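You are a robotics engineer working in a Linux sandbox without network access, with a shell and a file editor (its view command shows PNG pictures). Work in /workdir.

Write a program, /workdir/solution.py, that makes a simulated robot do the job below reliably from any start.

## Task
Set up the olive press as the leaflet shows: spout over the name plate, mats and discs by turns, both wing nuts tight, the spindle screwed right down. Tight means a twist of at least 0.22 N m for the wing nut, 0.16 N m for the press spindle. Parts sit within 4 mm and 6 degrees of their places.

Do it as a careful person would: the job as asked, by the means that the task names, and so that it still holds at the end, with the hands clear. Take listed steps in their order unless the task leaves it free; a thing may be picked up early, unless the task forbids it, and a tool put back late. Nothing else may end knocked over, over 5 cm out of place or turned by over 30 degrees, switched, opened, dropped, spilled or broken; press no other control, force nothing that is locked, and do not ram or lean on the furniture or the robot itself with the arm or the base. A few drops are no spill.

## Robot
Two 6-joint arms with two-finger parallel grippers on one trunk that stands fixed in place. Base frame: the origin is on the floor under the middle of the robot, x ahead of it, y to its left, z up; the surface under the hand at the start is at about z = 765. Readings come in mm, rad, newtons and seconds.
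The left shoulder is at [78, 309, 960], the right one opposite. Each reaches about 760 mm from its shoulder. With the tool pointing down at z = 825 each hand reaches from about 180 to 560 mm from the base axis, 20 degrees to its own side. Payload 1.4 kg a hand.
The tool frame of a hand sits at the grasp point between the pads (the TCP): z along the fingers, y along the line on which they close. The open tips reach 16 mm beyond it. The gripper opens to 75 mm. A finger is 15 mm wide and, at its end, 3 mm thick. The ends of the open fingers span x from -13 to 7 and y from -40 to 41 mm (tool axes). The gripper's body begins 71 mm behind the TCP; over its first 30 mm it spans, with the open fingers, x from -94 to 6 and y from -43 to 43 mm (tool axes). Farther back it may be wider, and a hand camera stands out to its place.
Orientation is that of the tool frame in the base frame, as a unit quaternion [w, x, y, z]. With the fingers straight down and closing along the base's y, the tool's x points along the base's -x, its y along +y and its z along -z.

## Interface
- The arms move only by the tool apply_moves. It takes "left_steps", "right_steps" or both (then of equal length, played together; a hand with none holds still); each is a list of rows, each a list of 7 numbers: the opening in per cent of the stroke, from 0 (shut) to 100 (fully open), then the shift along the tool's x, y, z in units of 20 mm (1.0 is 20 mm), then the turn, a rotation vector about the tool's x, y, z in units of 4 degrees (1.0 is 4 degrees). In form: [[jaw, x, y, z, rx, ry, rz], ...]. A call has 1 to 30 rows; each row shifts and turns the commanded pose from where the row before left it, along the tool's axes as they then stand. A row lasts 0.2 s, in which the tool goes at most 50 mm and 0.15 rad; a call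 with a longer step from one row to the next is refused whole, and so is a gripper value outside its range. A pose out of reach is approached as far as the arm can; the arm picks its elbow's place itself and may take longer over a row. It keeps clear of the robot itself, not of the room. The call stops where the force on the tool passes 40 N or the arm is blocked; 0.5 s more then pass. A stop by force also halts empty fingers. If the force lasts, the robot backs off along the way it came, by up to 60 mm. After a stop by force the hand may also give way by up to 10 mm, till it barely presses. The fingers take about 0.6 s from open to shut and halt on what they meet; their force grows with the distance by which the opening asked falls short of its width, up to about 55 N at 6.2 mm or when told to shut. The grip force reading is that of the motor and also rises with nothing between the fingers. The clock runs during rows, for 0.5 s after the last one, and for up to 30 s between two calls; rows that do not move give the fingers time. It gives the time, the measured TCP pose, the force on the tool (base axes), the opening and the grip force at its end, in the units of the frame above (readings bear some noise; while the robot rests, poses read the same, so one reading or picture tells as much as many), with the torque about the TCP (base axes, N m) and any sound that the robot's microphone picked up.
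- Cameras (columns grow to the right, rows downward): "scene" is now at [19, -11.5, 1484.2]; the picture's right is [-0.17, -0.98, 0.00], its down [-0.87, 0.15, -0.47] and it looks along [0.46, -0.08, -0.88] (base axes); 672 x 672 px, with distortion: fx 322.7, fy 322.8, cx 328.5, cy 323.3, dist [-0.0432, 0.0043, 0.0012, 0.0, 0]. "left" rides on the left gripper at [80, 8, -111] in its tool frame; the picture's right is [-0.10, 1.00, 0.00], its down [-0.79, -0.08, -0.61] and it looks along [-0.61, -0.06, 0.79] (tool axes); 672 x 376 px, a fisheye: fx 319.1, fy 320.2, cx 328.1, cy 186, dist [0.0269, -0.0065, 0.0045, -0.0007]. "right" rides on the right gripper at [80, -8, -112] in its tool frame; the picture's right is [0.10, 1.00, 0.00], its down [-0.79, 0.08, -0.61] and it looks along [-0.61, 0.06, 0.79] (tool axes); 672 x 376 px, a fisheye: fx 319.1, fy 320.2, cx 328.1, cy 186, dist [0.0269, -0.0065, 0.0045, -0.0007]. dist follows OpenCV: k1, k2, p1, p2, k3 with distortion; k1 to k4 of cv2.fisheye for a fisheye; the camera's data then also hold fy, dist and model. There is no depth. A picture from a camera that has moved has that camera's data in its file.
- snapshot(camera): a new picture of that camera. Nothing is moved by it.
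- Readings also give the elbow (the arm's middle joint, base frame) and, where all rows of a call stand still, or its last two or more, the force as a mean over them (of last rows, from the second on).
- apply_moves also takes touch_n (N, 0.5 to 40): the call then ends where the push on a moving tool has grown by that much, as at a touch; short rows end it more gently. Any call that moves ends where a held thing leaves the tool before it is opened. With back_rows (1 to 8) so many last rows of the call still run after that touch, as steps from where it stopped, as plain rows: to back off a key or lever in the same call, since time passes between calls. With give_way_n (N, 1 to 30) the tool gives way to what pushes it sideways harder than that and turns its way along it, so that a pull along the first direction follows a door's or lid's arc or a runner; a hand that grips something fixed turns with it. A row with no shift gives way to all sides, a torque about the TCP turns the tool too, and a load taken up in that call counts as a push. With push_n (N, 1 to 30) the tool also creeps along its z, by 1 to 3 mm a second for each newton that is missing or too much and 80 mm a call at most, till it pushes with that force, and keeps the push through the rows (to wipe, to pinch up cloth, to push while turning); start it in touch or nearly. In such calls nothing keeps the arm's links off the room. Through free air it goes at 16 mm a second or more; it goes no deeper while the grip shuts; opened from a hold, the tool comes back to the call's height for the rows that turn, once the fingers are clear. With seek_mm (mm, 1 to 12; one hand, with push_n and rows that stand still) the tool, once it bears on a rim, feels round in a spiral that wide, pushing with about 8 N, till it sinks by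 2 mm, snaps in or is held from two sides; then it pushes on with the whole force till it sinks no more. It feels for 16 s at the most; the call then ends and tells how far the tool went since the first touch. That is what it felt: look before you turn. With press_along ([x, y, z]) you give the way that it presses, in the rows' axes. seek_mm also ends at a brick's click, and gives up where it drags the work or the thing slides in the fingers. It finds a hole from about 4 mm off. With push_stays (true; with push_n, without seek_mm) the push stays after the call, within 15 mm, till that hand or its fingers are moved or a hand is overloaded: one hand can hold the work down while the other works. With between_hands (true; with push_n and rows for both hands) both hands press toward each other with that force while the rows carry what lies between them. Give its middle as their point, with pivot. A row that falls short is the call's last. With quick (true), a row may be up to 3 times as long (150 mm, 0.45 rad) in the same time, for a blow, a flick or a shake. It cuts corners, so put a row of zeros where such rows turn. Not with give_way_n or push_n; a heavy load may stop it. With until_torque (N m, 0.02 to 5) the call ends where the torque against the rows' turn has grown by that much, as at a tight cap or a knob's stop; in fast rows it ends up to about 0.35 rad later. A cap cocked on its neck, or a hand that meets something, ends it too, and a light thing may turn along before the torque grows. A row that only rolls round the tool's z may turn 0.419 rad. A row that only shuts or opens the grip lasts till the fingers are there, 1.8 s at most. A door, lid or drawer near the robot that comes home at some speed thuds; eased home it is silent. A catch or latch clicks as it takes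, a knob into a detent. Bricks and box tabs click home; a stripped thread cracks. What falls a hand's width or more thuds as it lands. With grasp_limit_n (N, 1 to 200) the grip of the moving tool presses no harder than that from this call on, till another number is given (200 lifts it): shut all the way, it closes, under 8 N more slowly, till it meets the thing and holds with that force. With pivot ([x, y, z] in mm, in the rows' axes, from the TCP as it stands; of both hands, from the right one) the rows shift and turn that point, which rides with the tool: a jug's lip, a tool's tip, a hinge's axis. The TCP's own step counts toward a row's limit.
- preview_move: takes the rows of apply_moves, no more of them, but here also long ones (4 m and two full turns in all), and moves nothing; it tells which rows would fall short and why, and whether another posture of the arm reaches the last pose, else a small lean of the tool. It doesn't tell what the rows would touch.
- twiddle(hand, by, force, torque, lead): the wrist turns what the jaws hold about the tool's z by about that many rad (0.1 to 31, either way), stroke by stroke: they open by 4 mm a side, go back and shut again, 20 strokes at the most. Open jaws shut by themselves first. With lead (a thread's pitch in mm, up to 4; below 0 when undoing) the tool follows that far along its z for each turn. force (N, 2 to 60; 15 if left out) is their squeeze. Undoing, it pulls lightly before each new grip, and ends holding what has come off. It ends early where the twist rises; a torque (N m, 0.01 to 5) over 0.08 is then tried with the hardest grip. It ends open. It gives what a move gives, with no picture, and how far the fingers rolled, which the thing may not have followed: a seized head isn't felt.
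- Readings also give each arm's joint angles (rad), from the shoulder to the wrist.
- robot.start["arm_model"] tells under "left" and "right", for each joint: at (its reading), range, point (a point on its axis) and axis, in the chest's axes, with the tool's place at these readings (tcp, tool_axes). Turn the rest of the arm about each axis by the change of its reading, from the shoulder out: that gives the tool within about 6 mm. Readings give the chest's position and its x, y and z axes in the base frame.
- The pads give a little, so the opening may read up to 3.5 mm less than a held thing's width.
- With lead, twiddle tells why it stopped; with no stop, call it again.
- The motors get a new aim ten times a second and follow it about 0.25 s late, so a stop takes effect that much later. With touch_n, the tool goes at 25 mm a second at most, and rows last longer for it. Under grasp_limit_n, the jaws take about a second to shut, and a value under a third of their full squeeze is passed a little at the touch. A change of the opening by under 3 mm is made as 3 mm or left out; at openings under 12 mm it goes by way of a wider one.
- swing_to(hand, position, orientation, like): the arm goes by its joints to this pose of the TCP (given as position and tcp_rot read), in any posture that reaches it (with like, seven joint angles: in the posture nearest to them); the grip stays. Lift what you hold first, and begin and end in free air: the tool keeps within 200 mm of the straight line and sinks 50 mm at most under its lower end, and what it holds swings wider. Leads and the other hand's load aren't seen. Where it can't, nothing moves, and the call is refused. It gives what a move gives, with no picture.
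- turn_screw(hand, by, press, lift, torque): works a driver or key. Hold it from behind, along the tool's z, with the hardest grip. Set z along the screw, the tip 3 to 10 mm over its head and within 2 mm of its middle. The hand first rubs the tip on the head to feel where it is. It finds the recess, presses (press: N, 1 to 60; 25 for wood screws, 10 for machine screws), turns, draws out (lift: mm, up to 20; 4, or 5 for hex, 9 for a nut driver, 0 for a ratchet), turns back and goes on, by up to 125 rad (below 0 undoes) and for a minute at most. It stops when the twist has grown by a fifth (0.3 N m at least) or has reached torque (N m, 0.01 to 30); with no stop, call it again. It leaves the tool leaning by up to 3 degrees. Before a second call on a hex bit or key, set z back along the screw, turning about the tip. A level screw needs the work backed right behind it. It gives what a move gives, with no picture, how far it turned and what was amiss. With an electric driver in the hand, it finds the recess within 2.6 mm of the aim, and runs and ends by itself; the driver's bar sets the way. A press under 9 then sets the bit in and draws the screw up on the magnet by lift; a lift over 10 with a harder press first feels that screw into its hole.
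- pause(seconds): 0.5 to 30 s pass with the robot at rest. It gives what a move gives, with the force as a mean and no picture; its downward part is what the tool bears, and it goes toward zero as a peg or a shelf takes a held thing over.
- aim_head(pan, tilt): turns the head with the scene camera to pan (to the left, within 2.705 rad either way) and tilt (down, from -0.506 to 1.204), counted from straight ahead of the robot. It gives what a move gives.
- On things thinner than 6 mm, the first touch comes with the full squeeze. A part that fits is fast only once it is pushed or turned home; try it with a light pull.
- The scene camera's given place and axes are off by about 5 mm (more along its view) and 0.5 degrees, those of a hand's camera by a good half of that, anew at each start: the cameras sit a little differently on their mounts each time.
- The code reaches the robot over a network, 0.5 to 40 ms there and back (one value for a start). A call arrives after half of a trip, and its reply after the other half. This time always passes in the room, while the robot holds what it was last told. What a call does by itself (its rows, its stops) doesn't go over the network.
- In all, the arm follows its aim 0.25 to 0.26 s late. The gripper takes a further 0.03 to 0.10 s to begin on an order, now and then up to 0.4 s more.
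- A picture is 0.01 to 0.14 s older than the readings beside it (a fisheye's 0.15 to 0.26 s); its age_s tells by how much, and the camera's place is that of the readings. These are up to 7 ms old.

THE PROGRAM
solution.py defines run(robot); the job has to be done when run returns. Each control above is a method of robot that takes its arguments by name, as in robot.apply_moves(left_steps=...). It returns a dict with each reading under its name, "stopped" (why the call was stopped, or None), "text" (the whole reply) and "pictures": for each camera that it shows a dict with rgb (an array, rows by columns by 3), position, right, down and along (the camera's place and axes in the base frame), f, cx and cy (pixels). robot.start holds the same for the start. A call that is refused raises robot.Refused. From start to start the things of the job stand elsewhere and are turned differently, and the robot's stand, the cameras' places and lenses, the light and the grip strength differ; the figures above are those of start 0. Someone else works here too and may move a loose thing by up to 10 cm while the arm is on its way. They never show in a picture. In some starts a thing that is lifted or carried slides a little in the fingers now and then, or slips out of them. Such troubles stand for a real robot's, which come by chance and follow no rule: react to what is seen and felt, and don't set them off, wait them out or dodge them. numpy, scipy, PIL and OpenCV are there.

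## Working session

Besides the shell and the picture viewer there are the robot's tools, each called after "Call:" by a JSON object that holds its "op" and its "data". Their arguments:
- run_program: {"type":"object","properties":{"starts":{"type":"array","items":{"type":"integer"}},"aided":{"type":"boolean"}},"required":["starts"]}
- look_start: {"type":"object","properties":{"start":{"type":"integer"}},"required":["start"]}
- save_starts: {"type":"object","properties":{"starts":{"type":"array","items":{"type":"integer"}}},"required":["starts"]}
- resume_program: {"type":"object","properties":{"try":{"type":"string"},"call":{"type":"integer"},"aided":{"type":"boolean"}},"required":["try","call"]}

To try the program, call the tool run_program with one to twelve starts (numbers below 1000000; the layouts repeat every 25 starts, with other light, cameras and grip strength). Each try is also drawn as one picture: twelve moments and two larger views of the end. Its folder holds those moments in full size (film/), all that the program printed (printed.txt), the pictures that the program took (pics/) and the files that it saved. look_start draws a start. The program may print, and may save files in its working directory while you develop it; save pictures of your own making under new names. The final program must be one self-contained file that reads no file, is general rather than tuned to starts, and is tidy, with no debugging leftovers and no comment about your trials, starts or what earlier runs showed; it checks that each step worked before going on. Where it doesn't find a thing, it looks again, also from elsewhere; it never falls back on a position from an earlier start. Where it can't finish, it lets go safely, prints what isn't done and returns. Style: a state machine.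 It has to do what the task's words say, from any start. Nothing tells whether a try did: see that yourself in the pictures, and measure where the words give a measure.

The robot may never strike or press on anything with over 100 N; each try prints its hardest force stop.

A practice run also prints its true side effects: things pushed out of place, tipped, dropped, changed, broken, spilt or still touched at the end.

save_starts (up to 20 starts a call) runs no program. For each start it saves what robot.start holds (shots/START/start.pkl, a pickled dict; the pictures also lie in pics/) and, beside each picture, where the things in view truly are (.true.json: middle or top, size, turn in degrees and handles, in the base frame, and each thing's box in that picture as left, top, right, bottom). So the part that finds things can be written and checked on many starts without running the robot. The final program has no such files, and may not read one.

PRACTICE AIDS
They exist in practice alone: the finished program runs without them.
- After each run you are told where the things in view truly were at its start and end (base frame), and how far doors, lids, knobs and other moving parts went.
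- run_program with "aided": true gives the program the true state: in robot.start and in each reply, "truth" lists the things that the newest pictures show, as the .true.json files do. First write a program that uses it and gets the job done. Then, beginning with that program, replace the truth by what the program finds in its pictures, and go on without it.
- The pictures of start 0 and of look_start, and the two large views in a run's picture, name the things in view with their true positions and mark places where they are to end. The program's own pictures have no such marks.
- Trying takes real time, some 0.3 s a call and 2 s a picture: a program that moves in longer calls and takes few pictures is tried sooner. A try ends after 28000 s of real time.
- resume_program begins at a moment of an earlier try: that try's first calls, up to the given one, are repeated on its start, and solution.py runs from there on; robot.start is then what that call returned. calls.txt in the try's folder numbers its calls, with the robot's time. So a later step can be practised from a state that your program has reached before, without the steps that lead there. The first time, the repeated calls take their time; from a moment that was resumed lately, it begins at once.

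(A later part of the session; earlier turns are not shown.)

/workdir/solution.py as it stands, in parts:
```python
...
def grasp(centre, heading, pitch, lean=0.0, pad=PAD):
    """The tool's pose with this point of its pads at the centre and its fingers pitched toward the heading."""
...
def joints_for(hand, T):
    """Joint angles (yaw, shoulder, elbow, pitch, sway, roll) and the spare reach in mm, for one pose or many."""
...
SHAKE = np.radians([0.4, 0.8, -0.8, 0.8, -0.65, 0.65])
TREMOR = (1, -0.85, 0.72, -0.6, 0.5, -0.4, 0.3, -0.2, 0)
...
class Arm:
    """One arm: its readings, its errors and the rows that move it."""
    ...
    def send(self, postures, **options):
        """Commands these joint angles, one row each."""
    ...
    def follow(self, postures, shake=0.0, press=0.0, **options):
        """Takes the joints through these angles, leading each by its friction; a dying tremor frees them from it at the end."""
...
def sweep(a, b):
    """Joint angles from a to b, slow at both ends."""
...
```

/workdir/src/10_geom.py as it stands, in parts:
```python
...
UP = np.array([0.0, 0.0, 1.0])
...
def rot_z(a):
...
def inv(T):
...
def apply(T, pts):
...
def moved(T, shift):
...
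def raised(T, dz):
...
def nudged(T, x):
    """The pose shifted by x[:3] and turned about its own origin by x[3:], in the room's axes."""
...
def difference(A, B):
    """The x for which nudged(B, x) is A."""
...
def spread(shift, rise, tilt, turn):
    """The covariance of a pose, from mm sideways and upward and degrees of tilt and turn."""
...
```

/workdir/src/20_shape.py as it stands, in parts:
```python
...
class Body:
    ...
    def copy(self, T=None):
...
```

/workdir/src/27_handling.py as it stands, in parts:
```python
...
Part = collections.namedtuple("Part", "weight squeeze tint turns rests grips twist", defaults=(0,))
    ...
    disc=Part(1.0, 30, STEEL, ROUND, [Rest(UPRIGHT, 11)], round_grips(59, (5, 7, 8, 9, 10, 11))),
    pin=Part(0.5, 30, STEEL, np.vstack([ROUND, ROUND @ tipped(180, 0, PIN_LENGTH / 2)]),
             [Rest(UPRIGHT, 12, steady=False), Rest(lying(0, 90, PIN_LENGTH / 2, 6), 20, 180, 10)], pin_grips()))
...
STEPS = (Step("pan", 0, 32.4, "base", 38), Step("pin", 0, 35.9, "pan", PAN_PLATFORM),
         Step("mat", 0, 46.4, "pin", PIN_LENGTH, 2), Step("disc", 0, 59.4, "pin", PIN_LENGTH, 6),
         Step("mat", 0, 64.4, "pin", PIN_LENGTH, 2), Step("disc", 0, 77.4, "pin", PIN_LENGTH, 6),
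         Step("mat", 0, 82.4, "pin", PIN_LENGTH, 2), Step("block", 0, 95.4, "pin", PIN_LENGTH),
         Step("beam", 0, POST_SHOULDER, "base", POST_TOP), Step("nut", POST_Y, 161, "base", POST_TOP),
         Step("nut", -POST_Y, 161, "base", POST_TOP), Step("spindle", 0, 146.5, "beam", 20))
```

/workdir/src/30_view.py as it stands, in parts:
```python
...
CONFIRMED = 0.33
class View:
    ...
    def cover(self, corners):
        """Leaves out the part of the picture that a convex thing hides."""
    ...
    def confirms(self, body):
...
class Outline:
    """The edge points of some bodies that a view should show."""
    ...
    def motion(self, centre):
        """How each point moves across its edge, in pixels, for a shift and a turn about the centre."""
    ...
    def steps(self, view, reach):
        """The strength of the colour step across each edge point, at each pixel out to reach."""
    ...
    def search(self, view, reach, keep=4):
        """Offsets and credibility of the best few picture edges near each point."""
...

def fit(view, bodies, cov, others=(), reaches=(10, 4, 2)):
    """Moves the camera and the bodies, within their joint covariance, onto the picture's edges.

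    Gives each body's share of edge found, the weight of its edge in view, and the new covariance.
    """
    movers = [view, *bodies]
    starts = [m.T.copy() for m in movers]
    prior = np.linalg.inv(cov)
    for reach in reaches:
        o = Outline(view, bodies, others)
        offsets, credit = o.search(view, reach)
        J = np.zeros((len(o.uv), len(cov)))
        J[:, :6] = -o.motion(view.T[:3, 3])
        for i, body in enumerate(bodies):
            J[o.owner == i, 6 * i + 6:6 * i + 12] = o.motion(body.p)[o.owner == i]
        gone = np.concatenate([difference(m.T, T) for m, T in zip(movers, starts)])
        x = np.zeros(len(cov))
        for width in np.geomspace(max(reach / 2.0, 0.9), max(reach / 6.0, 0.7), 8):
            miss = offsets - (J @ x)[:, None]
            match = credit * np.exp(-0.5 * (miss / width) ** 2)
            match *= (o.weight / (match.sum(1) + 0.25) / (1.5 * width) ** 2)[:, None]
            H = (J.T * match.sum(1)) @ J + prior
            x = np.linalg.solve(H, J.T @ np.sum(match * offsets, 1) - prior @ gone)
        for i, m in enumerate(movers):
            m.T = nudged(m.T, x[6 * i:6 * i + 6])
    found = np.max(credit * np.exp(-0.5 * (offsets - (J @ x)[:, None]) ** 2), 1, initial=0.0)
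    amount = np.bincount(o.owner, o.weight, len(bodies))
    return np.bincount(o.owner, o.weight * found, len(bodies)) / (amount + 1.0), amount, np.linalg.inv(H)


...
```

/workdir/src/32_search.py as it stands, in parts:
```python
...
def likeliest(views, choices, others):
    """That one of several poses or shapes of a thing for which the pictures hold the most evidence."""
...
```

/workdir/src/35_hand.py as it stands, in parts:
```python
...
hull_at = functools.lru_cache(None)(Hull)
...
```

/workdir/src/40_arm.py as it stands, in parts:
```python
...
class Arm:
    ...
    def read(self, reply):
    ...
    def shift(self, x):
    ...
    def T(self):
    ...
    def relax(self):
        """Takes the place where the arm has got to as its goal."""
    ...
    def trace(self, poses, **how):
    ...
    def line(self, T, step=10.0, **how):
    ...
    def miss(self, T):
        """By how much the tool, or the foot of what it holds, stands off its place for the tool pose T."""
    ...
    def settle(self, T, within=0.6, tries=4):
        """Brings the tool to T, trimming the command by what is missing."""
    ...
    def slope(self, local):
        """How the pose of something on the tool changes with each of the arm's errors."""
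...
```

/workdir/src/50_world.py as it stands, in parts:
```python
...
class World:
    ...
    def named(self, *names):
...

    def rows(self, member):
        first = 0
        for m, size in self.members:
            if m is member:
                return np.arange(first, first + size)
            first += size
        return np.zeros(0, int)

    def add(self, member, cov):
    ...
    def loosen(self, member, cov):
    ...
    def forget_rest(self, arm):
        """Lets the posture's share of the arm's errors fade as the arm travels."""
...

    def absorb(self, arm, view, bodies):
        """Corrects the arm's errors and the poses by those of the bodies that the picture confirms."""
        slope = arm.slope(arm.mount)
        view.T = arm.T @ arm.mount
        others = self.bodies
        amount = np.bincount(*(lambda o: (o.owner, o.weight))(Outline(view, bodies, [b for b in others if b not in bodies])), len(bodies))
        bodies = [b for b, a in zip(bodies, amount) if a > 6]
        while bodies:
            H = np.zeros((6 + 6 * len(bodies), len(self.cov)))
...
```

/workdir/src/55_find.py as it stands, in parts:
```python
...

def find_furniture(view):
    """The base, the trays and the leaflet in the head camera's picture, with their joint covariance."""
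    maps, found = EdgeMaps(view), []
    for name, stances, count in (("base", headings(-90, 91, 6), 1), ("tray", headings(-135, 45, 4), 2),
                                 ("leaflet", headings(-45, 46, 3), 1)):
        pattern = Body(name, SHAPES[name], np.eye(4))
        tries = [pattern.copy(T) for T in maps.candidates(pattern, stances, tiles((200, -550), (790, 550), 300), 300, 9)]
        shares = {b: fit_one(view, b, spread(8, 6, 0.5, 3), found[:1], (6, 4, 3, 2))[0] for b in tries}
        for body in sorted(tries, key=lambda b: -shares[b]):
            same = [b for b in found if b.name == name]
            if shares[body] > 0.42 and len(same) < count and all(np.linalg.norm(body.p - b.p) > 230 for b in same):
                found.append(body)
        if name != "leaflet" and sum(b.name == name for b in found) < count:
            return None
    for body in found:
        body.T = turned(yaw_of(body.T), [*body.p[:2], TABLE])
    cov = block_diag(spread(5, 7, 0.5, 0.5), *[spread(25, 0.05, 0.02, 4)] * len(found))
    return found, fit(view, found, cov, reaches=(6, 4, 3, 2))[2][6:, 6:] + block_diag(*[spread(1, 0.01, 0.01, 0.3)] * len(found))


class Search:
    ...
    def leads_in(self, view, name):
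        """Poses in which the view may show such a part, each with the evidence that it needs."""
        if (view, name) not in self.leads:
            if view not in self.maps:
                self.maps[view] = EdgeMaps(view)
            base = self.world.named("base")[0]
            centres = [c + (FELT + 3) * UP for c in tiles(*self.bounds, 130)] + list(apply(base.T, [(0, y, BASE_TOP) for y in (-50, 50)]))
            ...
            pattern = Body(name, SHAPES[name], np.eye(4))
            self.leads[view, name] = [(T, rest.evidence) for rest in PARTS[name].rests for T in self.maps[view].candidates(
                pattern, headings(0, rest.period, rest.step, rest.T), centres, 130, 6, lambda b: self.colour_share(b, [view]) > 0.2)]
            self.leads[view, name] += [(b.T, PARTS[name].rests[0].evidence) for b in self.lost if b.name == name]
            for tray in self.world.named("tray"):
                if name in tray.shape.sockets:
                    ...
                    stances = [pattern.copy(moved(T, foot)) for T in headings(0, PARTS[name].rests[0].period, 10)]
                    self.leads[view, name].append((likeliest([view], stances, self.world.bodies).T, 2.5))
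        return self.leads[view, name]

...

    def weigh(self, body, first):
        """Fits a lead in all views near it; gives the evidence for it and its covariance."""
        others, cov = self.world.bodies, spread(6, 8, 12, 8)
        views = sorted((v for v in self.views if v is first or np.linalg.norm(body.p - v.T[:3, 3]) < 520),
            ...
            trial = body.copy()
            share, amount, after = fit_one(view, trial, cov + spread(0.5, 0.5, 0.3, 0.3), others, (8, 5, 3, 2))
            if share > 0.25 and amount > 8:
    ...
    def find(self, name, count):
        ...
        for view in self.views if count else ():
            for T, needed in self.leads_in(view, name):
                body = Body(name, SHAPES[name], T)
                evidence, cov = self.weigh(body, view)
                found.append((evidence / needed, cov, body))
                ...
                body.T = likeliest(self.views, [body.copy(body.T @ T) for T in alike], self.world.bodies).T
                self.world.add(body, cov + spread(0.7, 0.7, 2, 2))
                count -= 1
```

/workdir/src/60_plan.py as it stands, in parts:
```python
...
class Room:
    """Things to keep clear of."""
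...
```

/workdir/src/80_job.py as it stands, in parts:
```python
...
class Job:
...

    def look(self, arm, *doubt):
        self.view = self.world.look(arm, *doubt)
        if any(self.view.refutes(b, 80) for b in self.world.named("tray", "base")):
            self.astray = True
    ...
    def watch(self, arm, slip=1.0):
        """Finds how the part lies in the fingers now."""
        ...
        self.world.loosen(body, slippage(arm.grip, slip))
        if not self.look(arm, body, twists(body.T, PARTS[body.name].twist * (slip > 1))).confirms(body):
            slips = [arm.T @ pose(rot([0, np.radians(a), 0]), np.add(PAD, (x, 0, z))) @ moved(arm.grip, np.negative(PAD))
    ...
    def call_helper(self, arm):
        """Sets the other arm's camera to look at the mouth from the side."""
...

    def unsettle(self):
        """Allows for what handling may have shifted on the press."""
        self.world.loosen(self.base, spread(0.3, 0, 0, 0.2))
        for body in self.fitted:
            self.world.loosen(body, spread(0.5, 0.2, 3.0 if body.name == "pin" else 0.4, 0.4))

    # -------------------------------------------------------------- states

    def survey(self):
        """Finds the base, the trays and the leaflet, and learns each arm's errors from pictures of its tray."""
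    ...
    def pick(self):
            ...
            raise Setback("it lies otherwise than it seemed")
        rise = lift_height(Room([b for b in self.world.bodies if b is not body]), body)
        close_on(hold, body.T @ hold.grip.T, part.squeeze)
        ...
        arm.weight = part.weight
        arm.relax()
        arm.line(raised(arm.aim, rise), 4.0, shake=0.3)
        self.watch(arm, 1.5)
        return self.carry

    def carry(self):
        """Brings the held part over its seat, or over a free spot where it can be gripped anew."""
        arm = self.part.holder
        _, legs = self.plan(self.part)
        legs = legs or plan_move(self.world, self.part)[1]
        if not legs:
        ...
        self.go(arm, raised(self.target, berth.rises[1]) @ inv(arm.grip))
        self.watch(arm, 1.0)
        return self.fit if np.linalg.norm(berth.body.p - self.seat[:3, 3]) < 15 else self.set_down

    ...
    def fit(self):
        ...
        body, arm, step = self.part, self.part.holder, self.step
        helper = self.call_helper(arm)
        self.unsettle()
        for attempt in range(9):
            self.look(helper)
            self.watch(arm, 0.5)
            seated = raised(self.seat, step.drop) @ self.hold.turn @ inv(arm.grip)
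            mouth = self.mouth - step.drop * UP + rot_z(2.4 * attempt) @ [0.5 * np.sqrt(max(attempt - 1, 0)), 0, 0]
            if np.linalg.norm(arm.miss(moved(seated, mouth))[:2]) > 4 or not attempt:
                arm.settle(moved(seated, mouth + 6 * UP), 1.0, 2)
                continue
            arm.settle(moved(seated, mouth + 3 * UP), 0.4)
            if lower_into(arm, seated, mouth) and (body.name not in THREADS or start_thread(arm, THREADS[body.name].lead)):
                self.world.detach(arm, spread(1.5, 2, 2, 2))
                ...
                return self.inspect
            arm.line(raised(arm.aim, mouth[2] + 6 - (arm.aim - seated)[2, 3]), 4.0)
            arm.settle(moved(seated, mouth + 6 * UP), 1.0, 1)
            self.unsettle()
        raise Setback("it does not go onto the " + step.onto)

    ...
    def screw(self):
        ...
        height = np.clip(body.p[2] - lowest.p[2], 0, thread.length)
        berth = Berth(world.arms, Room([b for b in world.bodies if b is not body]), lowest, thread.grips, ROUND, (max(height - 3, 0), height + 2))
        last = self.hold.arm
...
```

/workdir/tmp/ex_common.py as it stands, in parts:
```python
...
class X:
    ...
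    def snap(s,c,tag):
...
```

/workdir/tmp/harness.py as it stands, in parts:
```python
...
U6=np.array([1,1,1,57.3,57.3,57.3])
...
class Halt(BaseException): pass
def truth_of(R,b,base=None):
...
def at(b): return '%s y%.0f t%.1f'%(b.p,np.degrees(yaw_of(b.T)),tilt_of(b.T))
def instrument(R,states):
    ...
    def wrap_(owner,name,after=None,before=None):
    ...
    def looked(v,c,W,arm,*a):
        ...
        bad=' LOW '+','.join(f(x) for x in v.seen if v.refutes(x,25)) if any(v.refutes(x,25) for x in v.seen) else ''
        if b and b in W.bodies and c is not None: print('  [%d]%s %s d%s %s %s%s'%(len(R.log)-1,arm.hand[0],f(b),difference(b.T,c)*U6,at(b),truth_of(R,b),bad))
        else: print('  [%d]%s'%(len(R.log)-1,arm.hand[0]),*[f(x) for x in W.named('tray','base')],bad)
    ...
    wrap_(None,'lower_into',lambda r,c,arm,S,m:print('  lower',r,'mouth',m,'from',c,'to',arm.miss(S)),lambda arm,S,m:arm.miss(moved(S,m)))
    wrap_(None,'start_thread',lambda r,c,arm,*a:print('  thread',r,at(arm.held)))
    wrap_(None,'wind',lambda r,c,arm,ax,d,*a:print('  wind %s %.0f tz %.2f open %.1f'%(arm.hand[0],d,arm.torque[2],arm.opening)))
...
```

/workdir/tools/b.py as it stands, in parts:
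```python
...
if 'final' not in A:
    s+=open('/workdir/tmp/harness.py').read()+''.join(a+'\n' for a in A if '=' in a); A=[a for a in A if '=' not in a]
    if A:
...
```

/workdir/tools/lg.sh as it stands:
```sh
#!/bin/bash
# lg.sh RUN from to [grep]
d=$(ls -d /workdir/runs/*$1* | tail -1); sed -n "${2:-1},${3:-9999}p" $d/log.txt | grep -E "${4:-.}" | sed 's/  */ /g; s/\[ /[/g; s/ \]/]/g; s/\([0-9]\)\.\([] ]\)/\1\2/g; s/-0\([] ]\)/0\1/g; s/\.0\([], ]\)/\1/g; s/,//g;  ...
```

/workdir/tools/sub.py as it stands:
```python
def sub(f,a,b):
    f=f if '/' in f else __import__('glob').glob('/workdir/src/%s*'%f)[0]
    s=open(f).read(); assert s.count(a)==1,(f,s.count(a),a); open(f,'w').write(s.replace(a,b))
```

View /workdir/tmp/m.png

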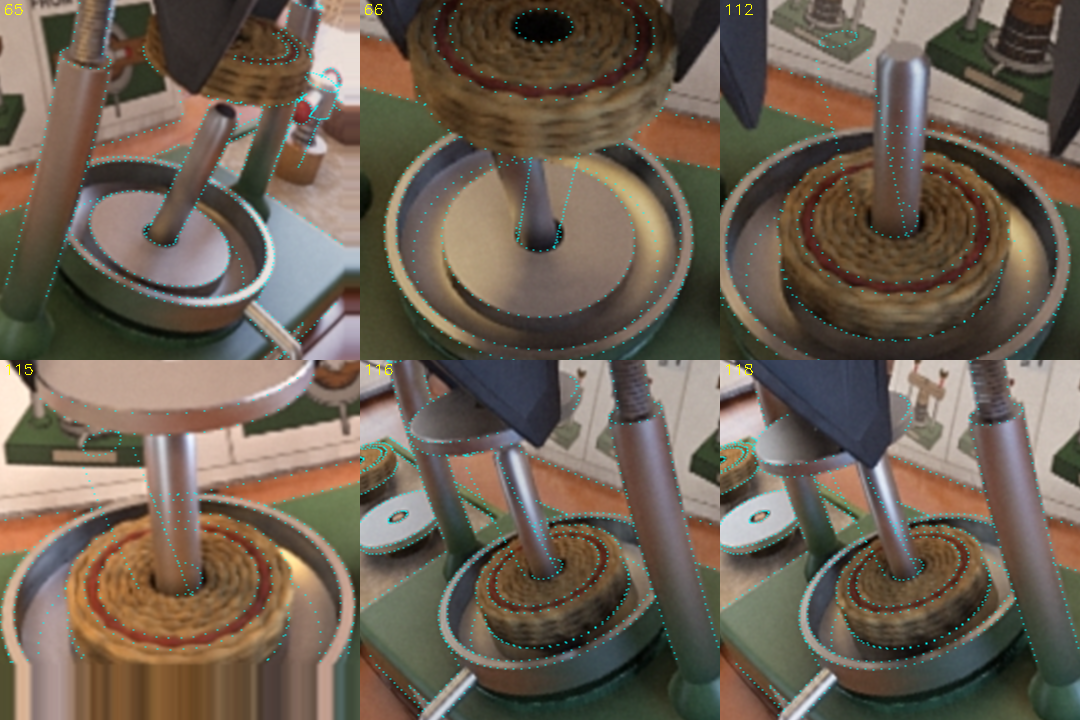

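```bash
cd /workdir && python - <<'E'
exec(open('tools/sub.py').read())
sub('30','''def fit(view, bodies, cov, others=(), reaches=(10, 4, 2)):''','''def snap(view, body, cov, others):
    """Of many poses drawn from the body's covariance, the one that best matches the picture's edges."""
    o = Outline(view, [body], others)
    root = np.linalg.cholesky(cov)
    J = o.motion(body.p) @ root
    reach = int(min(3.5 * np.linalg.norm(J, axis=1).max(), 40)) + 3
    s, free = o.steps(view, reach)
    ridges = free * (s >= np.roll(s, 1, 1)) * (s >= np.roll(s, -1, 1)) * s ** 2 / (s ** 2 + 24.0 ** 2)
    random, best = np.random.default_rng(0), np.zeros((20, 6))
    for scale, blur in ((1.3, 1.6), (0.35, 1.2), (0.12, 0.9)):
        credit = cv2.GaussianBlur(ridges, (7, 1), blur) * blur * 2.5 * o.weight[:, None]
        draws = np.vstack([best, np.tile(best, (100, 1)) + scale * random.normal(size=(2000, 6))])
        cells = np.clip(np.round(draws @ J.T).astype(int) + reach, 0, 2 * reach)
        best = draws[np.argsort(0.2 * np.sum(draws ** 2, 1) - credit[np.arange(len(J)), cells].sum(1))[:20]]
    return nudged(body.T, root @ best[0])


def fit(view, bodies, cov, others=(), reaches=(10, 4, 2), means=None):''')
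sub('30','starts = [m.T.copy() for m in movers]','means = means or [m.T for m in movers]')
sub('30','zip(movers, starts)','zip(movers, means)')
s=open('src/50_world.py').read()
s=s[:s.index('    def absorb')]+'''    def absorb(self, arm, view, bodies, widely=False):
        """Corrects the arm's errors and the poses by those of the bodies that the picture confirms."""
        view.T = arm.T @ arm.mount
        outline = Outline(view, bodies, self.others(*bodies))
        bodies = [b for b, amount in zip(bodies, np.bincount(outline.owner, outline.weight, len(bodies))) if amount > 6]
        while bodies:
            H = np.zeros((6 + 6 * len(bodies), len(self.cov)))
            H[:6, self.rows(arm)] = arm.slope(arm.mount)
            for i, body in enumerate(bodies):
                H[6 * i + 6:6 * i + 12, self.rows(body)] = np.kron(np.eye(2), body.holder.T[:3, :3]) if body.holder else np.eye(6)
                if body.holder:
                    H[6 * i + 6:6 * i + 12, self.rows(body.holder)] = body.holder.slope(body.local)
            before = H @ self.cov @ H.T + block_diag(spread(0.25, 0.25, 0.08, 0.08), *[spread(0.2, 0.2, 0.12, 0.12)] * len(bodies))
            blur = max(np.sqrt(np.trace(before[3:6, 3:6])) * view.focal[0], 1.5 * np.sqrt(np.diag(before)[6:].max()))
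            means, others = [m.T for m in (view, *bodies)], self.others(*bodies)
            if widely:
                reaches, copies = (4, 3, 2), [b.copy(snap(view, b, np.linalg.inv(np.linalg.inv(before)[6:, 6:]), others)) for b in bodies]
            else:
                reaches, copies = [r for r in (40, 24, 14, 8) if r < 4 * blur] + [5, 3, 2], [b.copy() for b in bodies]
            share, amount, after = fit(view, copies, before, others, reaches, means)
            view.seen.update(zip(bodies, zip(share, amount)))
            if share.min() > CONFIRMED:
                change = np.concatenate([difference(m.T, T) for m, T in zip((view, *copies), means)])
                gain = np.linalg.solve(before, H @ self.cov).T
                self.cov -= gain @ (before - after) @ gain.T
                self.cov = (self.cov + self.cov.T) / 2
                for member, _ in self.members:
                    member.shift(gain[self.rows(member)] @ change)
            view.T = arm.T @ arm.mount
            bodies = [b for b, s in zip(bodies, share) if share.min() <= CONFIRMED < s]

    def look(self, arm, doubtful=(), poses=()):
        """Takes a picture and learns from it. Doubtful bodies are sought widely, the first from the likeliest of some poses."""
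        self.forget_rest(arm)
        view = arm.view()
        for other in self.arms:
            for corners in hull_at(round(other.opening)).pieces if other is not arm else ():
                view.cover(apply(other.T, corners))
        pitch = self.rows(arm)[3]
        if self.cov[pitch, pitch] > np.radians(1.0) ** 2:
            self.absorb(arm, view, self.named("tray", "base"))
        self.absorb(arm, view, self.others(*doubtful))
        if len(poses) > 1:
            doubtful[0].T = likeliest([view], [doubtful[0].copy(T) for T in poses], self.others(doubtful[0])).T
        for body in doubtful:
            self.absorb(arm, view, [body], widely=True)
        return view
'''
open('src/50_world.py','w').write(s)
sub('50','''    def rows(self''','''    def others(self, *bodies):
        return [b for b in self.bodies if b not in bodies]

    def rows(self''')
sub('65','Room([b for b in world.bodies if b is not body])','Room(world.others(body))')
sub('80','Room([b for b in self.world.bodies if b is not body])','Room(self.world.others(body))')
sub('80','Room([b for b in world.bodies if b is not body])','Room(world.others(body))')
sub('80','''    def look(self, arm, *doubt):
        self.view = self.world.look(arm, *doubt)
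''','''    def look(self, arm, poses=()):
        doubtful = [b for b in [self.part] + [self.receiver] * (self.step.onto == "pin") if b in self.world.bodies]
        self.view = self.world.look(arm, doubtful, poses)
''')
s=open('src/80_job.py').read().replace('self.look(arm, body, ','self.look(arm, '); open('src/80_job.py','w').write(s)
sub('80','''    def unsettle(self):
        """Allows for what handling may have shifted on the press."""
        self.world.loosen(self.base, spread(0.3, 0, 0, 0.2))
        for body in self.fitted:
            self.world.loosen(body, spread(0.5, 0.2, 3.0 if body.name == "pin" else 0.4, 0.4))
''','''    def unsettle(self):
        """Allows for what handling may have shifted on the press; the pin leans freely in the pan's hole."""
        self.world.loosen(self.base, spread(0.3, 0, 0, 0.2))
        for body, step in zip(self.fitted, STEPS):
            self.world.loosen(body, spread(0.7, 0.2, 0.4, 0.4))
            if body.name == "pin":
                body.T = raised(self.fitted[0].T, step.z - STEPS[0].z)
                self.world.add(body, spread(0.6, 0.3, 5, 1))
''')
sub('80','''        for attempt in range(9):
            self.look(helper)
            self.watch(arm, 0.5)
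            seated = raised(self.seat, step.drop) @ self.hold.turn @ inv(arm.grip)
            mouth = self.mouth - step.drop * UP + rot_z(2.4 * attempt) @ [0.5 * np.sqrt(max(attempt - 1, 0)), 0, 0]
            if np.linalg.norm(arm.miss(moved(seated, mouth))[:2]) > 4 or not attempt:
                arm.settle(moved(seated, mouth + 6 * UP), 1.0, 2)
                continue
            arm.settle(moved(seated, mouth + 3 * UP), 0.4)
''','''        for attempt in range(8):
            self.unsettle()
            self.watch(arm, 1.0)
            self.look(helper)
            seated = raised(self.seat, step.drop) @ self.hold.turn @ inv(arm.grip)
            mouth = self.mouth - step.drop * UP + rot_z(2.4 * attempt) @ [0.5 * np.sqrt(max(attempt - 1, 0)), 0, 0]
            arm.line(moved(seated, mouth + 8 * UP))
            arm.settle(moved(seated, mouth + 3.5 * UP), 0.5)
''')
sub('80','''        helper = self.call_helper(arm)
        self.unsettle()
''','''        helper = self.call_helper(arm)
''')
sub('80','''            arm.line(raised(arm.aim, mouth[2] + 6 - (arm.aim - seated)[2, 3]), 4.0)
            arm.settle(moved(seated, mouth + 6 * UP), 1.0, 1)
            self.unsettle()
''','''            arm.relax()
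            arm.line(raised(arm.aim, mouth[2] + 9 - arm.miss(seated)[2]), 4.0)
            arm.line(moved(seated, mouth + 9 * UP), shake=0.6)
''')
sub('80','''        self.watch(arm, 1.0)
        return self.fit if''','''        return self.fit if''')
sub('80','''        arm = self.part.holder
        arm.line(raised(self.target, -1)''','''        arm = self.part.holder
        self.watch(arm, 1.0)
        arm.line(raised(self.target, -1)''')
sub('55','[(T, rest.evidence) for rest','[(T, rest.evidence, LOOSE) for rest')
sub('55','PARTS[name].rests[0].evidence) for b','PARTS[name].rests[0].evidence, LOOSE) for b')
sub('55','self.world.bodies).T, 2.5))','self.world.bodies).T, 2.5, SOCKETED))')
sub('55','each with the evidence that it needs','each with the evidence that it needs and its covariance')
sub('55','''    def weigh(self, body, first):''','''    def weigh(self, body, first, cov):''')
sub('55','''others, cov = self.world.bodies, spread(6, 8, 12, 8)''','''others = self.world.bodies''')
sub('55','for T, needed in self','for T, needed, cov in self')
sub('55','self.weigh(body, view)','self.weigh(body, view, cov)')
sub('55','cov + spread(0.7, 0.7, 2, 2)','cov + spread(0.7, 0.3, 1, 2)')
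sub('55','cov + spread(0.5, 0.5, 0.3, 0.3)','cov + spread(0.5, 0.2, 0.3, 0.3)')
sub('55','''def find_furniture''','''LOOSE, SOCKETED = spread(6, 8, 10, 8), spread(1, 0.2, 1.5, 8)


def find_furniture''')
sub('27','pin=Part(0.5, 30,','pin=Part(0.5, 50,')
sub('/workdir/tmp/harness.py',"    wrap_(None,'start_thread'","    wrap_(Arm,'settle',lambda r,c,arm,T,*a:a and print('  settle',R.n-c,end=''),lambda *a:R.n)\n    wrap_(None,'start_thread'")
sub('/workdir/tmp/harness.py',"        if b and b in W.bodies and c is not None:","        if len(R.job.fitted)<12 and R.job.step.onto=='pin' and v.seen.get(R.job.receiver): bad=' '+f(R.job.receiver)+' %s'%R.job.mouth[:2]+bad\n        if b and b in W.bodies and c is not None:")
sub('/workdir/tmp/harness.py',"difference(b.T,c)*U6,at(b),truth_of(R,b),bad","'%.1f/%.1f'%tuple(np.linalg.norm((difference(b.T,c)*U6).reshape(2,3),axis=1)),at(b),truth_of(R,b),bad")
E
python tools/b.py UNTIL=10
```

```text
(no output)
```

Call:
{"op": "run_program", "data": {"starts": [10], "aided": true}}

```text
start 10: the program ran to its end; ended at 1373 s after 580 calls; force stops 0; side effects: none; picture: runs/021_start10/film.png
truly, at the start (base frame, mm): olive press base middle [511.0, -60.0, 846.0], turned -90.0 degrees; oil pan middle [336.0, 235.0, 783.0], turned -24.0 degrees; centre pin middle [327.0, 129.0, 809.0], turned -94.0 degrees; steel disc middle [517.0, 122.0, 787.0], turned -94.0 degrees; filled olive mat middle [417.0, 128.0, 791.0], turned -94.0 degrees; steel disc middle [434.0, 227.0, 787.0], turned -94.0 degrees; filled olive mat middle [529.0, 221.0, 791.0], turned -94.0 degrees; filled olive mat middle [426.0, -238.0, 791.0], turned -91.0 degrees; cross beam middle [340.0, -330.0, 791.0], turned -81.0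 degrees; pressing block middle [529.0, -357.0, 786.0], turned -91.0 degrees; wing nut middle [415.0, -316.0, 784.0], turned -21.0 degrees; wing nut middle [419.0, -397.0, 784.0], turned -126.0 degrees; press spindle middle [531.0, -250.0, 803.0], turned -81.0 degrees; press part tray middle [430.0, -308.0, 780.0], turned -91.0 degrees; press part tray middle [427.0, 193.0, 778.0], turned -94.0 degrees; wire napkin holder middle [630.0, 545.0, 811.0], turned 166.0 degrees
truly, at the end (base frame, mm): olive press base middle [511.0, -60.0, 846.0], turned -90.0 degrees; oil pan middle [497.0, -61.0, 807.0], turned -88.0 degrees; steel disc middle [512.0, -59.0, 844.0], turned -127.0 degrees; filled olive mat middle [511.0, -60.0, 835.0], turned -64.0 degrees; steel disc middle [511.0, -60.0, 826.0], turned -134.0 degrees; filled olive mat middle [512.0, -61.0, 853.0], turned -164.0 degrees; filled olive mat middle [511.0, -59.0, 817.0], turned -92.0 degrees; cross beam middle [511.0, -59.0, 907.0], turned 90.0 degrees; pressing block middle [510.0, -60.0, 873.0], turned -41.0 degrees; wing nut middle [511.0, 15.0, 928.0], turned 18.0 degrees; wing nut middle [419.0, -397.0, 784.0], turned -126.0 degrees; press spindle middle [531.0, -250.0, 803.0], turned -81.0 degrees; olive press leaflet middle [726.0, -42.0, 898.0], turned -93.0 degrees; press part tray middle [427.0, 193.0, 778.0], turned -94.0 degrees; press part tray middle [430.0, -308.0, 780.0], turned -91.0 degrees
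```

```bash
cd /workdir && wc -l runs/021*/log.txt; W=110 tools/lg.sh 021 1 999 '^[0-9]+ .*(PICK|SET_D|FIT)|^[A-Z]|lower|thread|STOP|SOUND|Error|File' | head -70
```

```text
271 runs/021_start10/log.txt
16 64s PICK pan left w58 o74 p30 h8
30 96s FIT pan left w56 o72 p30 h-67
 settle 4 lower True mouth [0 0 5.6] from [-0.1 -0.6 2.8] to [2.1 2.4 0]
44 121s PICK pin right w12 o28 p20 h100
55 143s FIT pin right w12 o28 p20 h-10
 settle 1 lower True mouth [0.7 0 10.2] from [-0.2 -0.3 3.9] to [-1.4 1.8 -1.3]
68 165s PICK mat right w59 o75 p20 h0
79 185s FIT mat right w61 o69 p20 h-0
 settle 3 lower True mouth [0.6 -1.2 59.3] from [0.5 0.1 3.6] to [1.3 0.9 2.1]
98 228s PICK disc left w59 o75 p36 h30
108 249s FIT disc left w61 o75 p35 h-11
 settle 4 lower True mouth [-2.7 0.6 42.4] from [0.8 1.1 3.7] to [-1 -1.4 -0.6]
128 293s PICK mat right w59 o75 p26 h30
139 318s FIT mat right w60 o75 p25 h59
 settle 4 lower True mouth [0.6 -0.2 41.6] from [-0.3 0.5 2.7] to [0 0.6 -2.6]
157 369s PICK disc left w59 o75 p36 h9
169 396s FIT disc left w58 o74 p36 h-20
 settle 4 lower True mouth [-0.2 0.7 24.5] from [0.5 0.4 3.7] to [-0.1 -0.9 -0.4]
186 448s PICK mat left w59 o75 p35 h50
199 477s FIT mat left w58 o74 p36 h-20
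 settle 4 lower True mouth [1.2 1.8 23.7] from [0.1 -1.4 6.7] to [-0.1 -1.1 1.2]
215 517s PICK block right w55 o71 p21 h-11
226 542s FIT block right w56 o72 p21 h40
 settle 4 lower True mouth [-1.4 1.3 12.7] from [-1.4 2.2 1.9] to [0.9 -1.3 -0.4]
242 581s PICK beam right w32 o48 p50 h-82
254 614s FIT beam right w33 o49 p50 h89
 settle 4 lower True mouth [0 0 30] from [-0.7 -0.2 2.7] to [1.2 -0.7 1.9]
271 646s PICK nut right w19 o35 p38 h-0
283 672s FIT nut right w20 o36 p39 h62
 settle 4 lower True mouth [0 0 1] from [0.1 2.3 5.9] to [-0.3 -0.4 -1.1]
 thread True [506.8 11.1 924.9] y-20 t0.4
Setback with the nut: a pose is out of the left arm's reach.
Setback with the nut: a pose is out of the left arm's reach.
Setback with the nut: a pose is out of the left arm's reach.
Setback with the nut: a pose is out of the left arm's reach.
Setback with the nut: a pose is out of the left arm's reach.
Setback with the nut: a pose is out of the left arm's reach.
Setback with the nut: a pose is out of the left arm's reach.
Setback with the nut: a pose is out of the left arm's reach.
 STOP 562 stopped in row 7 (left hand): the torque grew by the amount asked; the commanded pose is now the mea
 STOP 573 stopped in row 3 (left hand): the torque grew by the amount asked; the commanded pose is now the mea
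```

```bash
cd /workdir && n=$(grep -n "FIT nut" runs/021*/log.txt | head -1 | cut -d: -f1); W=110 tools/lg.sh 021 $n $((n+32)); echo ...; W=110 tools/lg.sh 021 248 272; grep "settle<fit" runs/021*/trace.txt | sed 's/line<settle<fit//; s/open.*//; s/rows[0-9]*//; s/pos//; s/  */ /g' | awk '{printf "%s", ($1==p+1? " " $3$4$5 : "\n" $0); p=$1}'
```

```text
283 672s FIT nut right w20 o36 p39 h62
 [62]r nut 0.34/38 d0.8/0.4 [507.4 9.5 936.2] y40 t0.1 T [511 14] z936 y39 t1 LOW leaflet 0.04/61
 [63]l nut 0.50/13 d0.2/0 [507.4 9.6 936] y40 t0.1 T [511 14] z936 y39 t1
 settle 4 lower True mouth [0 0 1] from [0.1 2.3 5.9] to [-0.3 -0.4 -1.1]
 wind r 60 tz 0.03 open 18.8
 thread True [506.8 11.1 924.9] y-20 t0.4
298 749s INSPECT nut 
 [64]l nut 0.53/40 d1.1/1.7 [507.9 11 925] y-21 t0.2 T [511 15] z925 y-20 t0
 [65]r nut 0.55/55 d0.4/1.2 [507.8 10.7 925.1] y-20 t1.1 T [511 15] z925 y-20 t0
300 751s SCREW nut 
 [66]r nut 0.43/69 d0.3/6.6 [507.6 10.5 925.3] y-14 t0.9 T [511 15] z925 y-20 t0 LOW leaflet 0.16/59
 closed 40.5 miss [-1.1 0.8 0.5]
 wind r 96 tz 0.01 open 40.5
310 786s SCREW nut 
 [67]r nut 0.42/56 d0.4/6.6 [507.4 10.3 925] y64 t0.4 T [511 15] z925 y-115 t0 LOW leaflet 0.12/57
 closed 18.8 miss [-0.7 0.8 0.1]
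 wind r 64 tz 0.03 open 18.8
320 818s SCREW nut 
 [68]l nut 0.54/49 d0.3/0.2 [507.4 10.2 924.7] y1 t0.2 T [511 15] z925 y-179 t0 LOW leaflet 0.20/98
 closed 18.8 miss [0.5 0.1 -1.4]
 wind l 121 tz 0.03 open 18.8
331 864s SCREW nut 
 [69]l nut 0.49/71 d0.3/0.7 [507.6 10.8 924.2] y-120 t0.3 T [511 15] z924 y61 t0 LOW leaflet 0.12/79
 closed 40.3 miss [0.6 0.2 1.1]
 wind l 70 tz 0.03 open 40.3
342 897s SCREW nut 
 [70]l nut 0.51/59 d0.5/0.9 [507.1 10.5 924.1] y-9 t0.3 T [511 15] z924 y-8 t0 LOW leaflet 0.18/86
 closed 18.8 miss [-0.9 -0.7 0.1]
 wind l 111 tz 0.07 open 18.8
352 936s SCREW nut 
 [71]l nut 0.46/72 d0.3/0.2 [507.4 10.7 923.6] y-120 t0.2 T [511 15] z923 y-119 t0 LOW leaflet 0.12/80
 closed 40.3 miss [0.2 0.8 0.9]
 wind l 70 tz 0.08 open 40.3
...
Setback with the nut: a pose is out of the left arm's reach.
532 1646s RECOVER nut 
532 1646s SCREW nut 
 [91]l nut 0.43/71 d0.4/2.4 [507.8 10.9 917.3] y-117 t0.3 T [511 15] z917 y-119 t0 LOW leaflet 0.12/78
 closed 40.3 miss [-0.2 -0.1 -0.4]
 wind l 73 tz 0.06 open 40.3
543 1688s SCREW nut 
 [92]l nut 0.41/57 d0.3/2 [507.4 10.6 917.1] y-12 t0.1 T [511 15] z917 y169 t0 LOW leaflet 0.22/97
 closed 18.8 miss [-1.2 0.1 -0.6]
 wind l 108 tz 0.04 open 18.8
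Setback with the nut: a pose is out of the left arm's reach.
553 1732s RECOVER nut 
553 1732s SCREW nut 
 [93]l nut 0.40/71 d0.3/2.9 [507.9 10.8 916.6] y-117 t0.4 T [511 15] z917 y61 t0 LOW leaflet 0.11/78
 closed 40.5 miss [-0.3 0 0]
 STOP 562 stopped in row 7 (left hand): the torque grew by the amount asked; the commanded pose is now the mea
564 1770s SCREW nut 
 [94]l nut 0.41/61 d0.2/0.2 [507.5 10.7 916.6] y35 t0.2 T [511 15] z917 y35 t0 LOW leaflet 0.12/86
 closed 18.8 miss [-0.9 0.4 -1.4]
 STOP 573 stopped in row 3 (left hand): the torque grew by the amount asked; the commanded pose is now the mea
 wind l 6 tz 0.27 open 18.3
 wind l 6 tz 0.46 open 18.5
 wind l 3 tz 0.44 open 18.5
 wind l 4 tz 0.64 open 18.6
```

```bash
cd /workdir && ls -l --time-style=full-iso runs/019*/log.pkl | awk '{print substr($7,1,8)}' | tr '\n' ' '; sed -n 250,252p runs/021*/trace.txt; python - <<'E'
import re,numpy as np
np.set_printoptions(precision=1,suppress=True,linewidth=200)
p=None;G=[]
for l in open('/workdir/runs/021_start10/trace.txt'):
    if 'settle' in l and 'close_on' not in l:
        n=int(l.split()[0]); v=eval(re.search(r'pos(\[.*?\])',l).group(1))
        if p!=n-1: G.append([])
        G[-1].append(v); p=n
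for g in G: g=np.array(g); print(*(g-g[0]))
E
sed -n '/^32[1-9] /p;/^33[01] /p' runs/021*/trace.txt | cut -c1-100
```

```text
06:27:04 06:27:03 06:26:50 06:26:27 06:26:41 06:26:29 06:26:48 06:26:31 06:26:49 06:26:29 06:27:01 06:26:59 319 r let_go<screw rows4  pos[510.0, 9.8, 936.5] open 35.7 grip 0 F[-1.1, -1.0, 0.7] tz 0.03
320 r line<let_go<screw rows8  pos[511.0, 7.7, 977.7] open 35.7 grip 0 F[1.6, 2.9, 0.6] tz -0.02
321 l set_jaws<screw rows1  pos[253.3, 468.5, 990.7] open 35.6 grip 0 F[-1.2, -0.1, -1.1] tz 0.01
[0. 0. 0.] [ 0.9 -0.8  1. ]
[0. 0. 0.] [ 0.3 -0.1 -0.1]
[0. 0. 0.] [1.6 1.6 2.5] [1.  1.4 3.6] [ 0.3 -0.3  0.5]
[0. 0. 0.] [ 4.4 -0.1  4.3]
[0. 0. 0.]
[0. 0. 0.]
[0. 0. 0.]
[0. 0. 0.] [1.2 1.1 6.4] [1.1 0.4 3.5]
[0. 0. 0.] [ 1.5 -1.2  1.1]
[0. 0. 0.] [ 1.1  0.7 -0.1] [-0.4 -0.2 -2.8] [ 1.2  1.2 -0.9]
[0. 0. 0.] [-2.4  2.5 -0.1]
[0. 0. 0.] [-0.2 -0.9 -2.9] [-0.1  0.3 -1.5] [-0.4 -0.4 -3. ]
[0. 0. 0.] [-0.3 -2.2  1.9]
[0. 0. 0.] [-0.1  1.2 -1.5]
[0. 0. 0.] [-0.7 -2.1  2.6] [-0.1 -1.4  1.2] [ 0.2 -0.4  1.6]
[0. 0. 0.] [ 0.9  1.  -0.1]
[0. 0. 0.] [ 2.  -0.7  0.3]
[0. 0. 0.] [1.  0.2 2.5] [-1.9 -0.3 -2.8] [-0.2 -2.6  5. ]
[0. 0. 0.]
[0. 0. 0.]
[0. 0. 0.] [ 0.8 -4.4 -1.5] [ 1.9 -1.3  4.2] [-0.1 -0.7 -1.1]
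[0. 0. 0.]
[0. 0. 0.] [-1.1 -0.6  0.5] [0.1 0.2 2.2] [-1.  -0.1  0.6]
[0. 0. 0.] [-0.7 -2.2  1.4]
[0. 0. 0.] [2.5 0.  1.7] [1.8 1.1 3.5] [1.8 1.6 3.6]
[0. 0. 0.]
[0. 0. 0.]
[0. 0. 0.]
[0. 0. 0.]
[0. 0. 0.]
[0. 0. 0.]
[0. 0. 0.] [ 0.4 -0.1  0.1]
[0. 0. 0.]
[0. 0. 0.] [1.9 0.6 0.3]
[0. 0. 0.] [1.9 2.5 1.6]
[0. 0. 0.] [2.1 1.2 0.6]
[0. 0. 0.]
[0. 0. 0.] [1.1 0.8 0.4]
[0. 0. 0.] [-1.1 -2.5  0.2]
[0. 0. 0.] [-1.9 -1.6  0. ]
[0. 0. 0.] [0.5 1.  1.9]
[0. 0. 0.]
[0. 0. 0.]
[0. 0. 0.] [ 1.2 -1.   2.5]
[0. 0. 0.]
[0. 0. 0.]
[0. 0. 0.]
[0. 0. 0.]
[0. 0. 0.]
[0. 0. 0.]
[0. 0. 0.] [-0.3  1.6  0.5]
[0. 0. 0.] [0.2 0.2 0.7]
[0. 0. 0.]
[0. 0. 0.]
[0. 0. 0.]
[0. 0. 0.] [-1.5 -2.1 -0.2]
[0. 0. 0.] [-1.4 -2.9 -1.9]
[0. 0. 0.] [1.1 0.  0.7]
[0. 0. 0.]
[0. 0. 0.] [-0.5 -0.5  0.4]
[0. 0. 0.] [-1.1 -1.3  1. ]
[0. 0. 0.]
[0. 0. 0.] [1.8 1.5 2.7]
[0. 0. 0.]
321 l set_jaws<screw rows1  pos[253.3, 468.5, 990.7] open 35.6 grip 0 F[-1.2, -0.1, -1.1] tz 0.01
322 r travel<park<go<screw rows23  pos[264.7, -455.3, 989.6] open 35.7 grip 0 F[-1.5, 2.1, -1.0] tz 
323 l travel<go<screw rows27  pos[481.0, -3.0, 970.2] open 35.6 grip 0 F[2.1, -1.5, 1.3] tz 0.00
325 l line<settle rows13  pos[494.8, 3.0, 958.4] open 35.6 grip 0 F[0.7, -0.8, 1.0] tz 0.05
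326 l line<close_on rows11  pos[505.7, 10.9, 946.0] open 35.6 grip 0 F[-0.9, 1.2, -1.3] tz 0.02
327 l line<settle rows10  pos[507.2, 11.6, 945.5] open 35.6 grip 0 F[-0.7, 0.3, -0.3] tz 0.04
328 l set_jaws<close_on<screw rows1 {'grasp_limit_n': 22} pos[507.4, 11.9, 944.6] open 18.8 grip 18 
329 l wind<screw rows25 {'until_torque': 0.2} pos[512.4, 18.0, 942.8] open 18.8 grip 18 F[3.8, -0.6,
330 l let_go<screw rows4  pos[512.0, 18.0, 940.6] open 35.8 grip 0 F[-1.1, 0.5, -0.9] tz 0.03
331 l line<let_go<screw rows8  pos[511.0, 48.3, 967.3] open 35.8 grip 0 F[0.2, -0.9, -0.2] tz 0.02
```

```bash
cd /workdir && cat > tmp/x20.py <<'E'


import pickle
def run(robot):
    rng=np.random.default_rng(1); out=[]
    T9=np.array(TREMOR)
    V={'a1':T9,'a1.5':1.5*T9,'long':np.r_[np.linspace(1.4,.3,14)*(-1)**np.arange(14),0],'slow':np.r_[np.repeat(np.linspace(1,.2,7)*(-1)**np.arange(7),2),0],'short':np.array([1.3,-1.1,.9,-.65,.4,0])}
    for h,T in(('right',grasp((511,-60,890),0,20)),('left',grasp((511,-60,890),-20,35))):
        a=Arm(robot,h); home=a.q.copy()
        if h=='right': T=raised(T,75)
        else: T=raised(T,75)
        q=joints_for(h,T)[0]; a.follow(sweep(a.goal,q))
        for i in range(8):
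            for k,v in V.items():
                a.send([q+rng.normal(size=6)*.02]*2+[q]+[q+x*SHAKE for x in v]); e=np.degrees(a.q-q); p=a.reading[:3,3]-T[:3,3]
                a.send([q+x*SHAKE for x in v]); out.append((h,k,e,p,np.degrees(a.q-q),a.reading[:3,3]-T[:3,3]))
        a.follow(sweep(a.goal,home))
    pickle.dump(out,open('o.pkl','wb'))
E
cat src/[1-6]*.py tmp/x20.py > solution.py
```

```text
(no output)
```

Call:
{"op": "run_program", "data": {"starts": [10,2], "aided": true}}

```text
start 10: the program ran to its end; ended at 453 s after 164 calls; force stops 0; side effects: none; picture: runs/022_start10/film.png
truly, at the start (base frame, mm): olive press base middle [511.0, -60.0, 846.0], turned -90.0 degrees; oil pan middle [336.0, 235.0, 783.0], turned -24.0 degrees; centre pin middle [327.0, 129.0, 809.0], turned -94.0 degrees; steel disc middle [517.0, 122.0, 787.0], turned -94.0 degrees; filled olive mat middle [417.0, 128.0, 791.0], turned -94.0 degrees; steel disc middle [434.0, 227.0, 787.0], turned -94.0 degrees; filled olive mat middle [529.0, 221.0, 791.0], turned -94.0 degrees; filled olive mat middle [426.0, -238.0, 791.0], turned -91.0 degrees; cross beam middle [340.0, -330.0, 791.0], turned -81.0 degrees; pressing block middle [529.0, -357.0, 786.0], turned -91.0 degrees; wing nut middle [415.0, -316.0, 784.0], turned -21.0 degrees; wing nut middle [419.0, -397.0, 784.0], turned -126.0 degrees; press spindle middle [531.0, -250.0, 803.0], turned -81.0 degrees; press part tray middle [430.0, -308.0, 780.0], turned -91.0 degrees; press part tray middle [427.0, 193.0, 778.0], turned -94.0 degrees; wire napkin holder middle [630.0, 545.0, 811.0], turned 166.0 degrees
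truly, at the end (base frame, mm): olive press base middle [511.0, -60.0, 846.0], turned -90.0 degrees; oil pan middle [336.0, 235.0, 783.0], turned -24.0 degrees; centre pin middle [327.0, 129.0, 809.0], turned -94.0 degrees; steel disc middle [517.0, 122.0, 787.0], turned -94.0 degrees; filled olive mat middle [417.0, 128.0, 791.0], turned -94.0 degrees; steel disc middle [434.0, 227.0, 787.0], turned -94.0 degrees; filled olive mat middle [529.0, 221.0, 791.0], turned -94.0 degrees; filled olive mat middle [426.0, -238.0, 791.0], turned -91.0 degrees; cross beam middle [340.0, -330.0, 791.0], turned -81.0 degrees; pressing block middle [529.0, -357.0, 786.0], turned -91.0 degrees; wing nut middle [415.0, -316.0, 784.0], turned -21.0 degrees; wing nut middle [419.0, -397.0, 784.0], turned -126.0 degrees; press spindle middle [531.0, -250.0, 803.0], turned -81.0 degrees; press part tray middle [430.0, -308.0, 780.0], turned -91.0 degrees; press part tray middle [427.0, 193.0, 778.0], turned -94.0 degrees; wire napkin holder middle [630.0, 545.0, 811.0], turned 166.0 degrees

start 2: the program ran to its end; ended at 501 s after 164 calls; force stops 0; side effects: none; picture: runs/022_start2/film.png
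truly, at the start (base frame, mm): olive press base middle [511.0, -60.0, 846.0], turned -90.0 degrees; oil pan middle [344.0, 237.0, 783.0], turned -19.0 degrees; centre pin middle [343.0, 131.0, 809.0], turned -89.0 degrees; steel disc middle [533.0, 138.0, 787.0], turned -89.0 degrees; filled olive mat middle [433.0, 137.0, 791.0], turned -89.0 degrees; steel disc middle [442.0, 237.0, 787.0], turned -89.0 degrees; filled olive mat middle [537.0, 238.0, 791.0], turned -89.0 degrees; filled olive mat middle [426.0, -238.0, 791.0], turned -91.0 degrees; cross beam middle [313.0, -327.0, 791.0], turned 77.0 degrees; pressing block middle [616.0, -320.0, 778.0], turned -175.0 degrees; wing nut middle [389.0, -307.0, 784.0], turned 91.0 degrees; wing nut middle [485.0, -406.0, 784.0], turned 167.0 degrees; press spindle middle [531.0, -250.0, 803.0], turned -81.0 degrees; press part tray middle [430.0, -308.0, 780.0], turned -91.0 degrees; press part tray middle [438.0, 202.0, 778.0], turned -89.0 degrees; wire napkin holder middle [630.0, 545.0, 811.0], turned 166.0 degrees
truly, at the end (base frame, mm): olive press base middle [511.0, -60.0, 846.0], turned -90.0 degrees; oil pan middle [344.0, 237.0, 783.0], turned -19.0 degrees; centre pin middle [343.0, 131.0, 809.0], turned -89.0 degrees; steel disc middle [533.0, 138.0, 787.0], turned -89.0 degrees; filled olive mat middle [433.0, 137.0, 791.0], turned -89.0 degrees; steel disc middle [442.0, 237.0, 787.0], turned -89.0 degrees; filled olive mat middle [537.0, 238.0, 791.0], turned -89.0 degrees; filled olive mat middle [426.0, -238.0, 791.0], turned -91.0 degrees; cross beam middle [313.0, -327.0, 791.0], turned 77.0 degrees; pressing block middle [616.0, -320.0, 778.0], turned -175.0 degrees; wing nut middle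 [389.0, -307.0, 784.0], turned 91.0 degrees; wing nut middle [485.0, -406.0, 784.0], turned 167.0 degrees; press spindle middle [531.0, -250.0, 803.0], turned -81.0 degrees; press part tray middle [430.0, -308.0, 780.0], turned -91.0 degrees; press part tray middle [438.0, 202.0, 778.0], turned -89.0 degrees; wire napkin holder middle [630.0, 545.0, 811.0], turned 166.0 degrees
```

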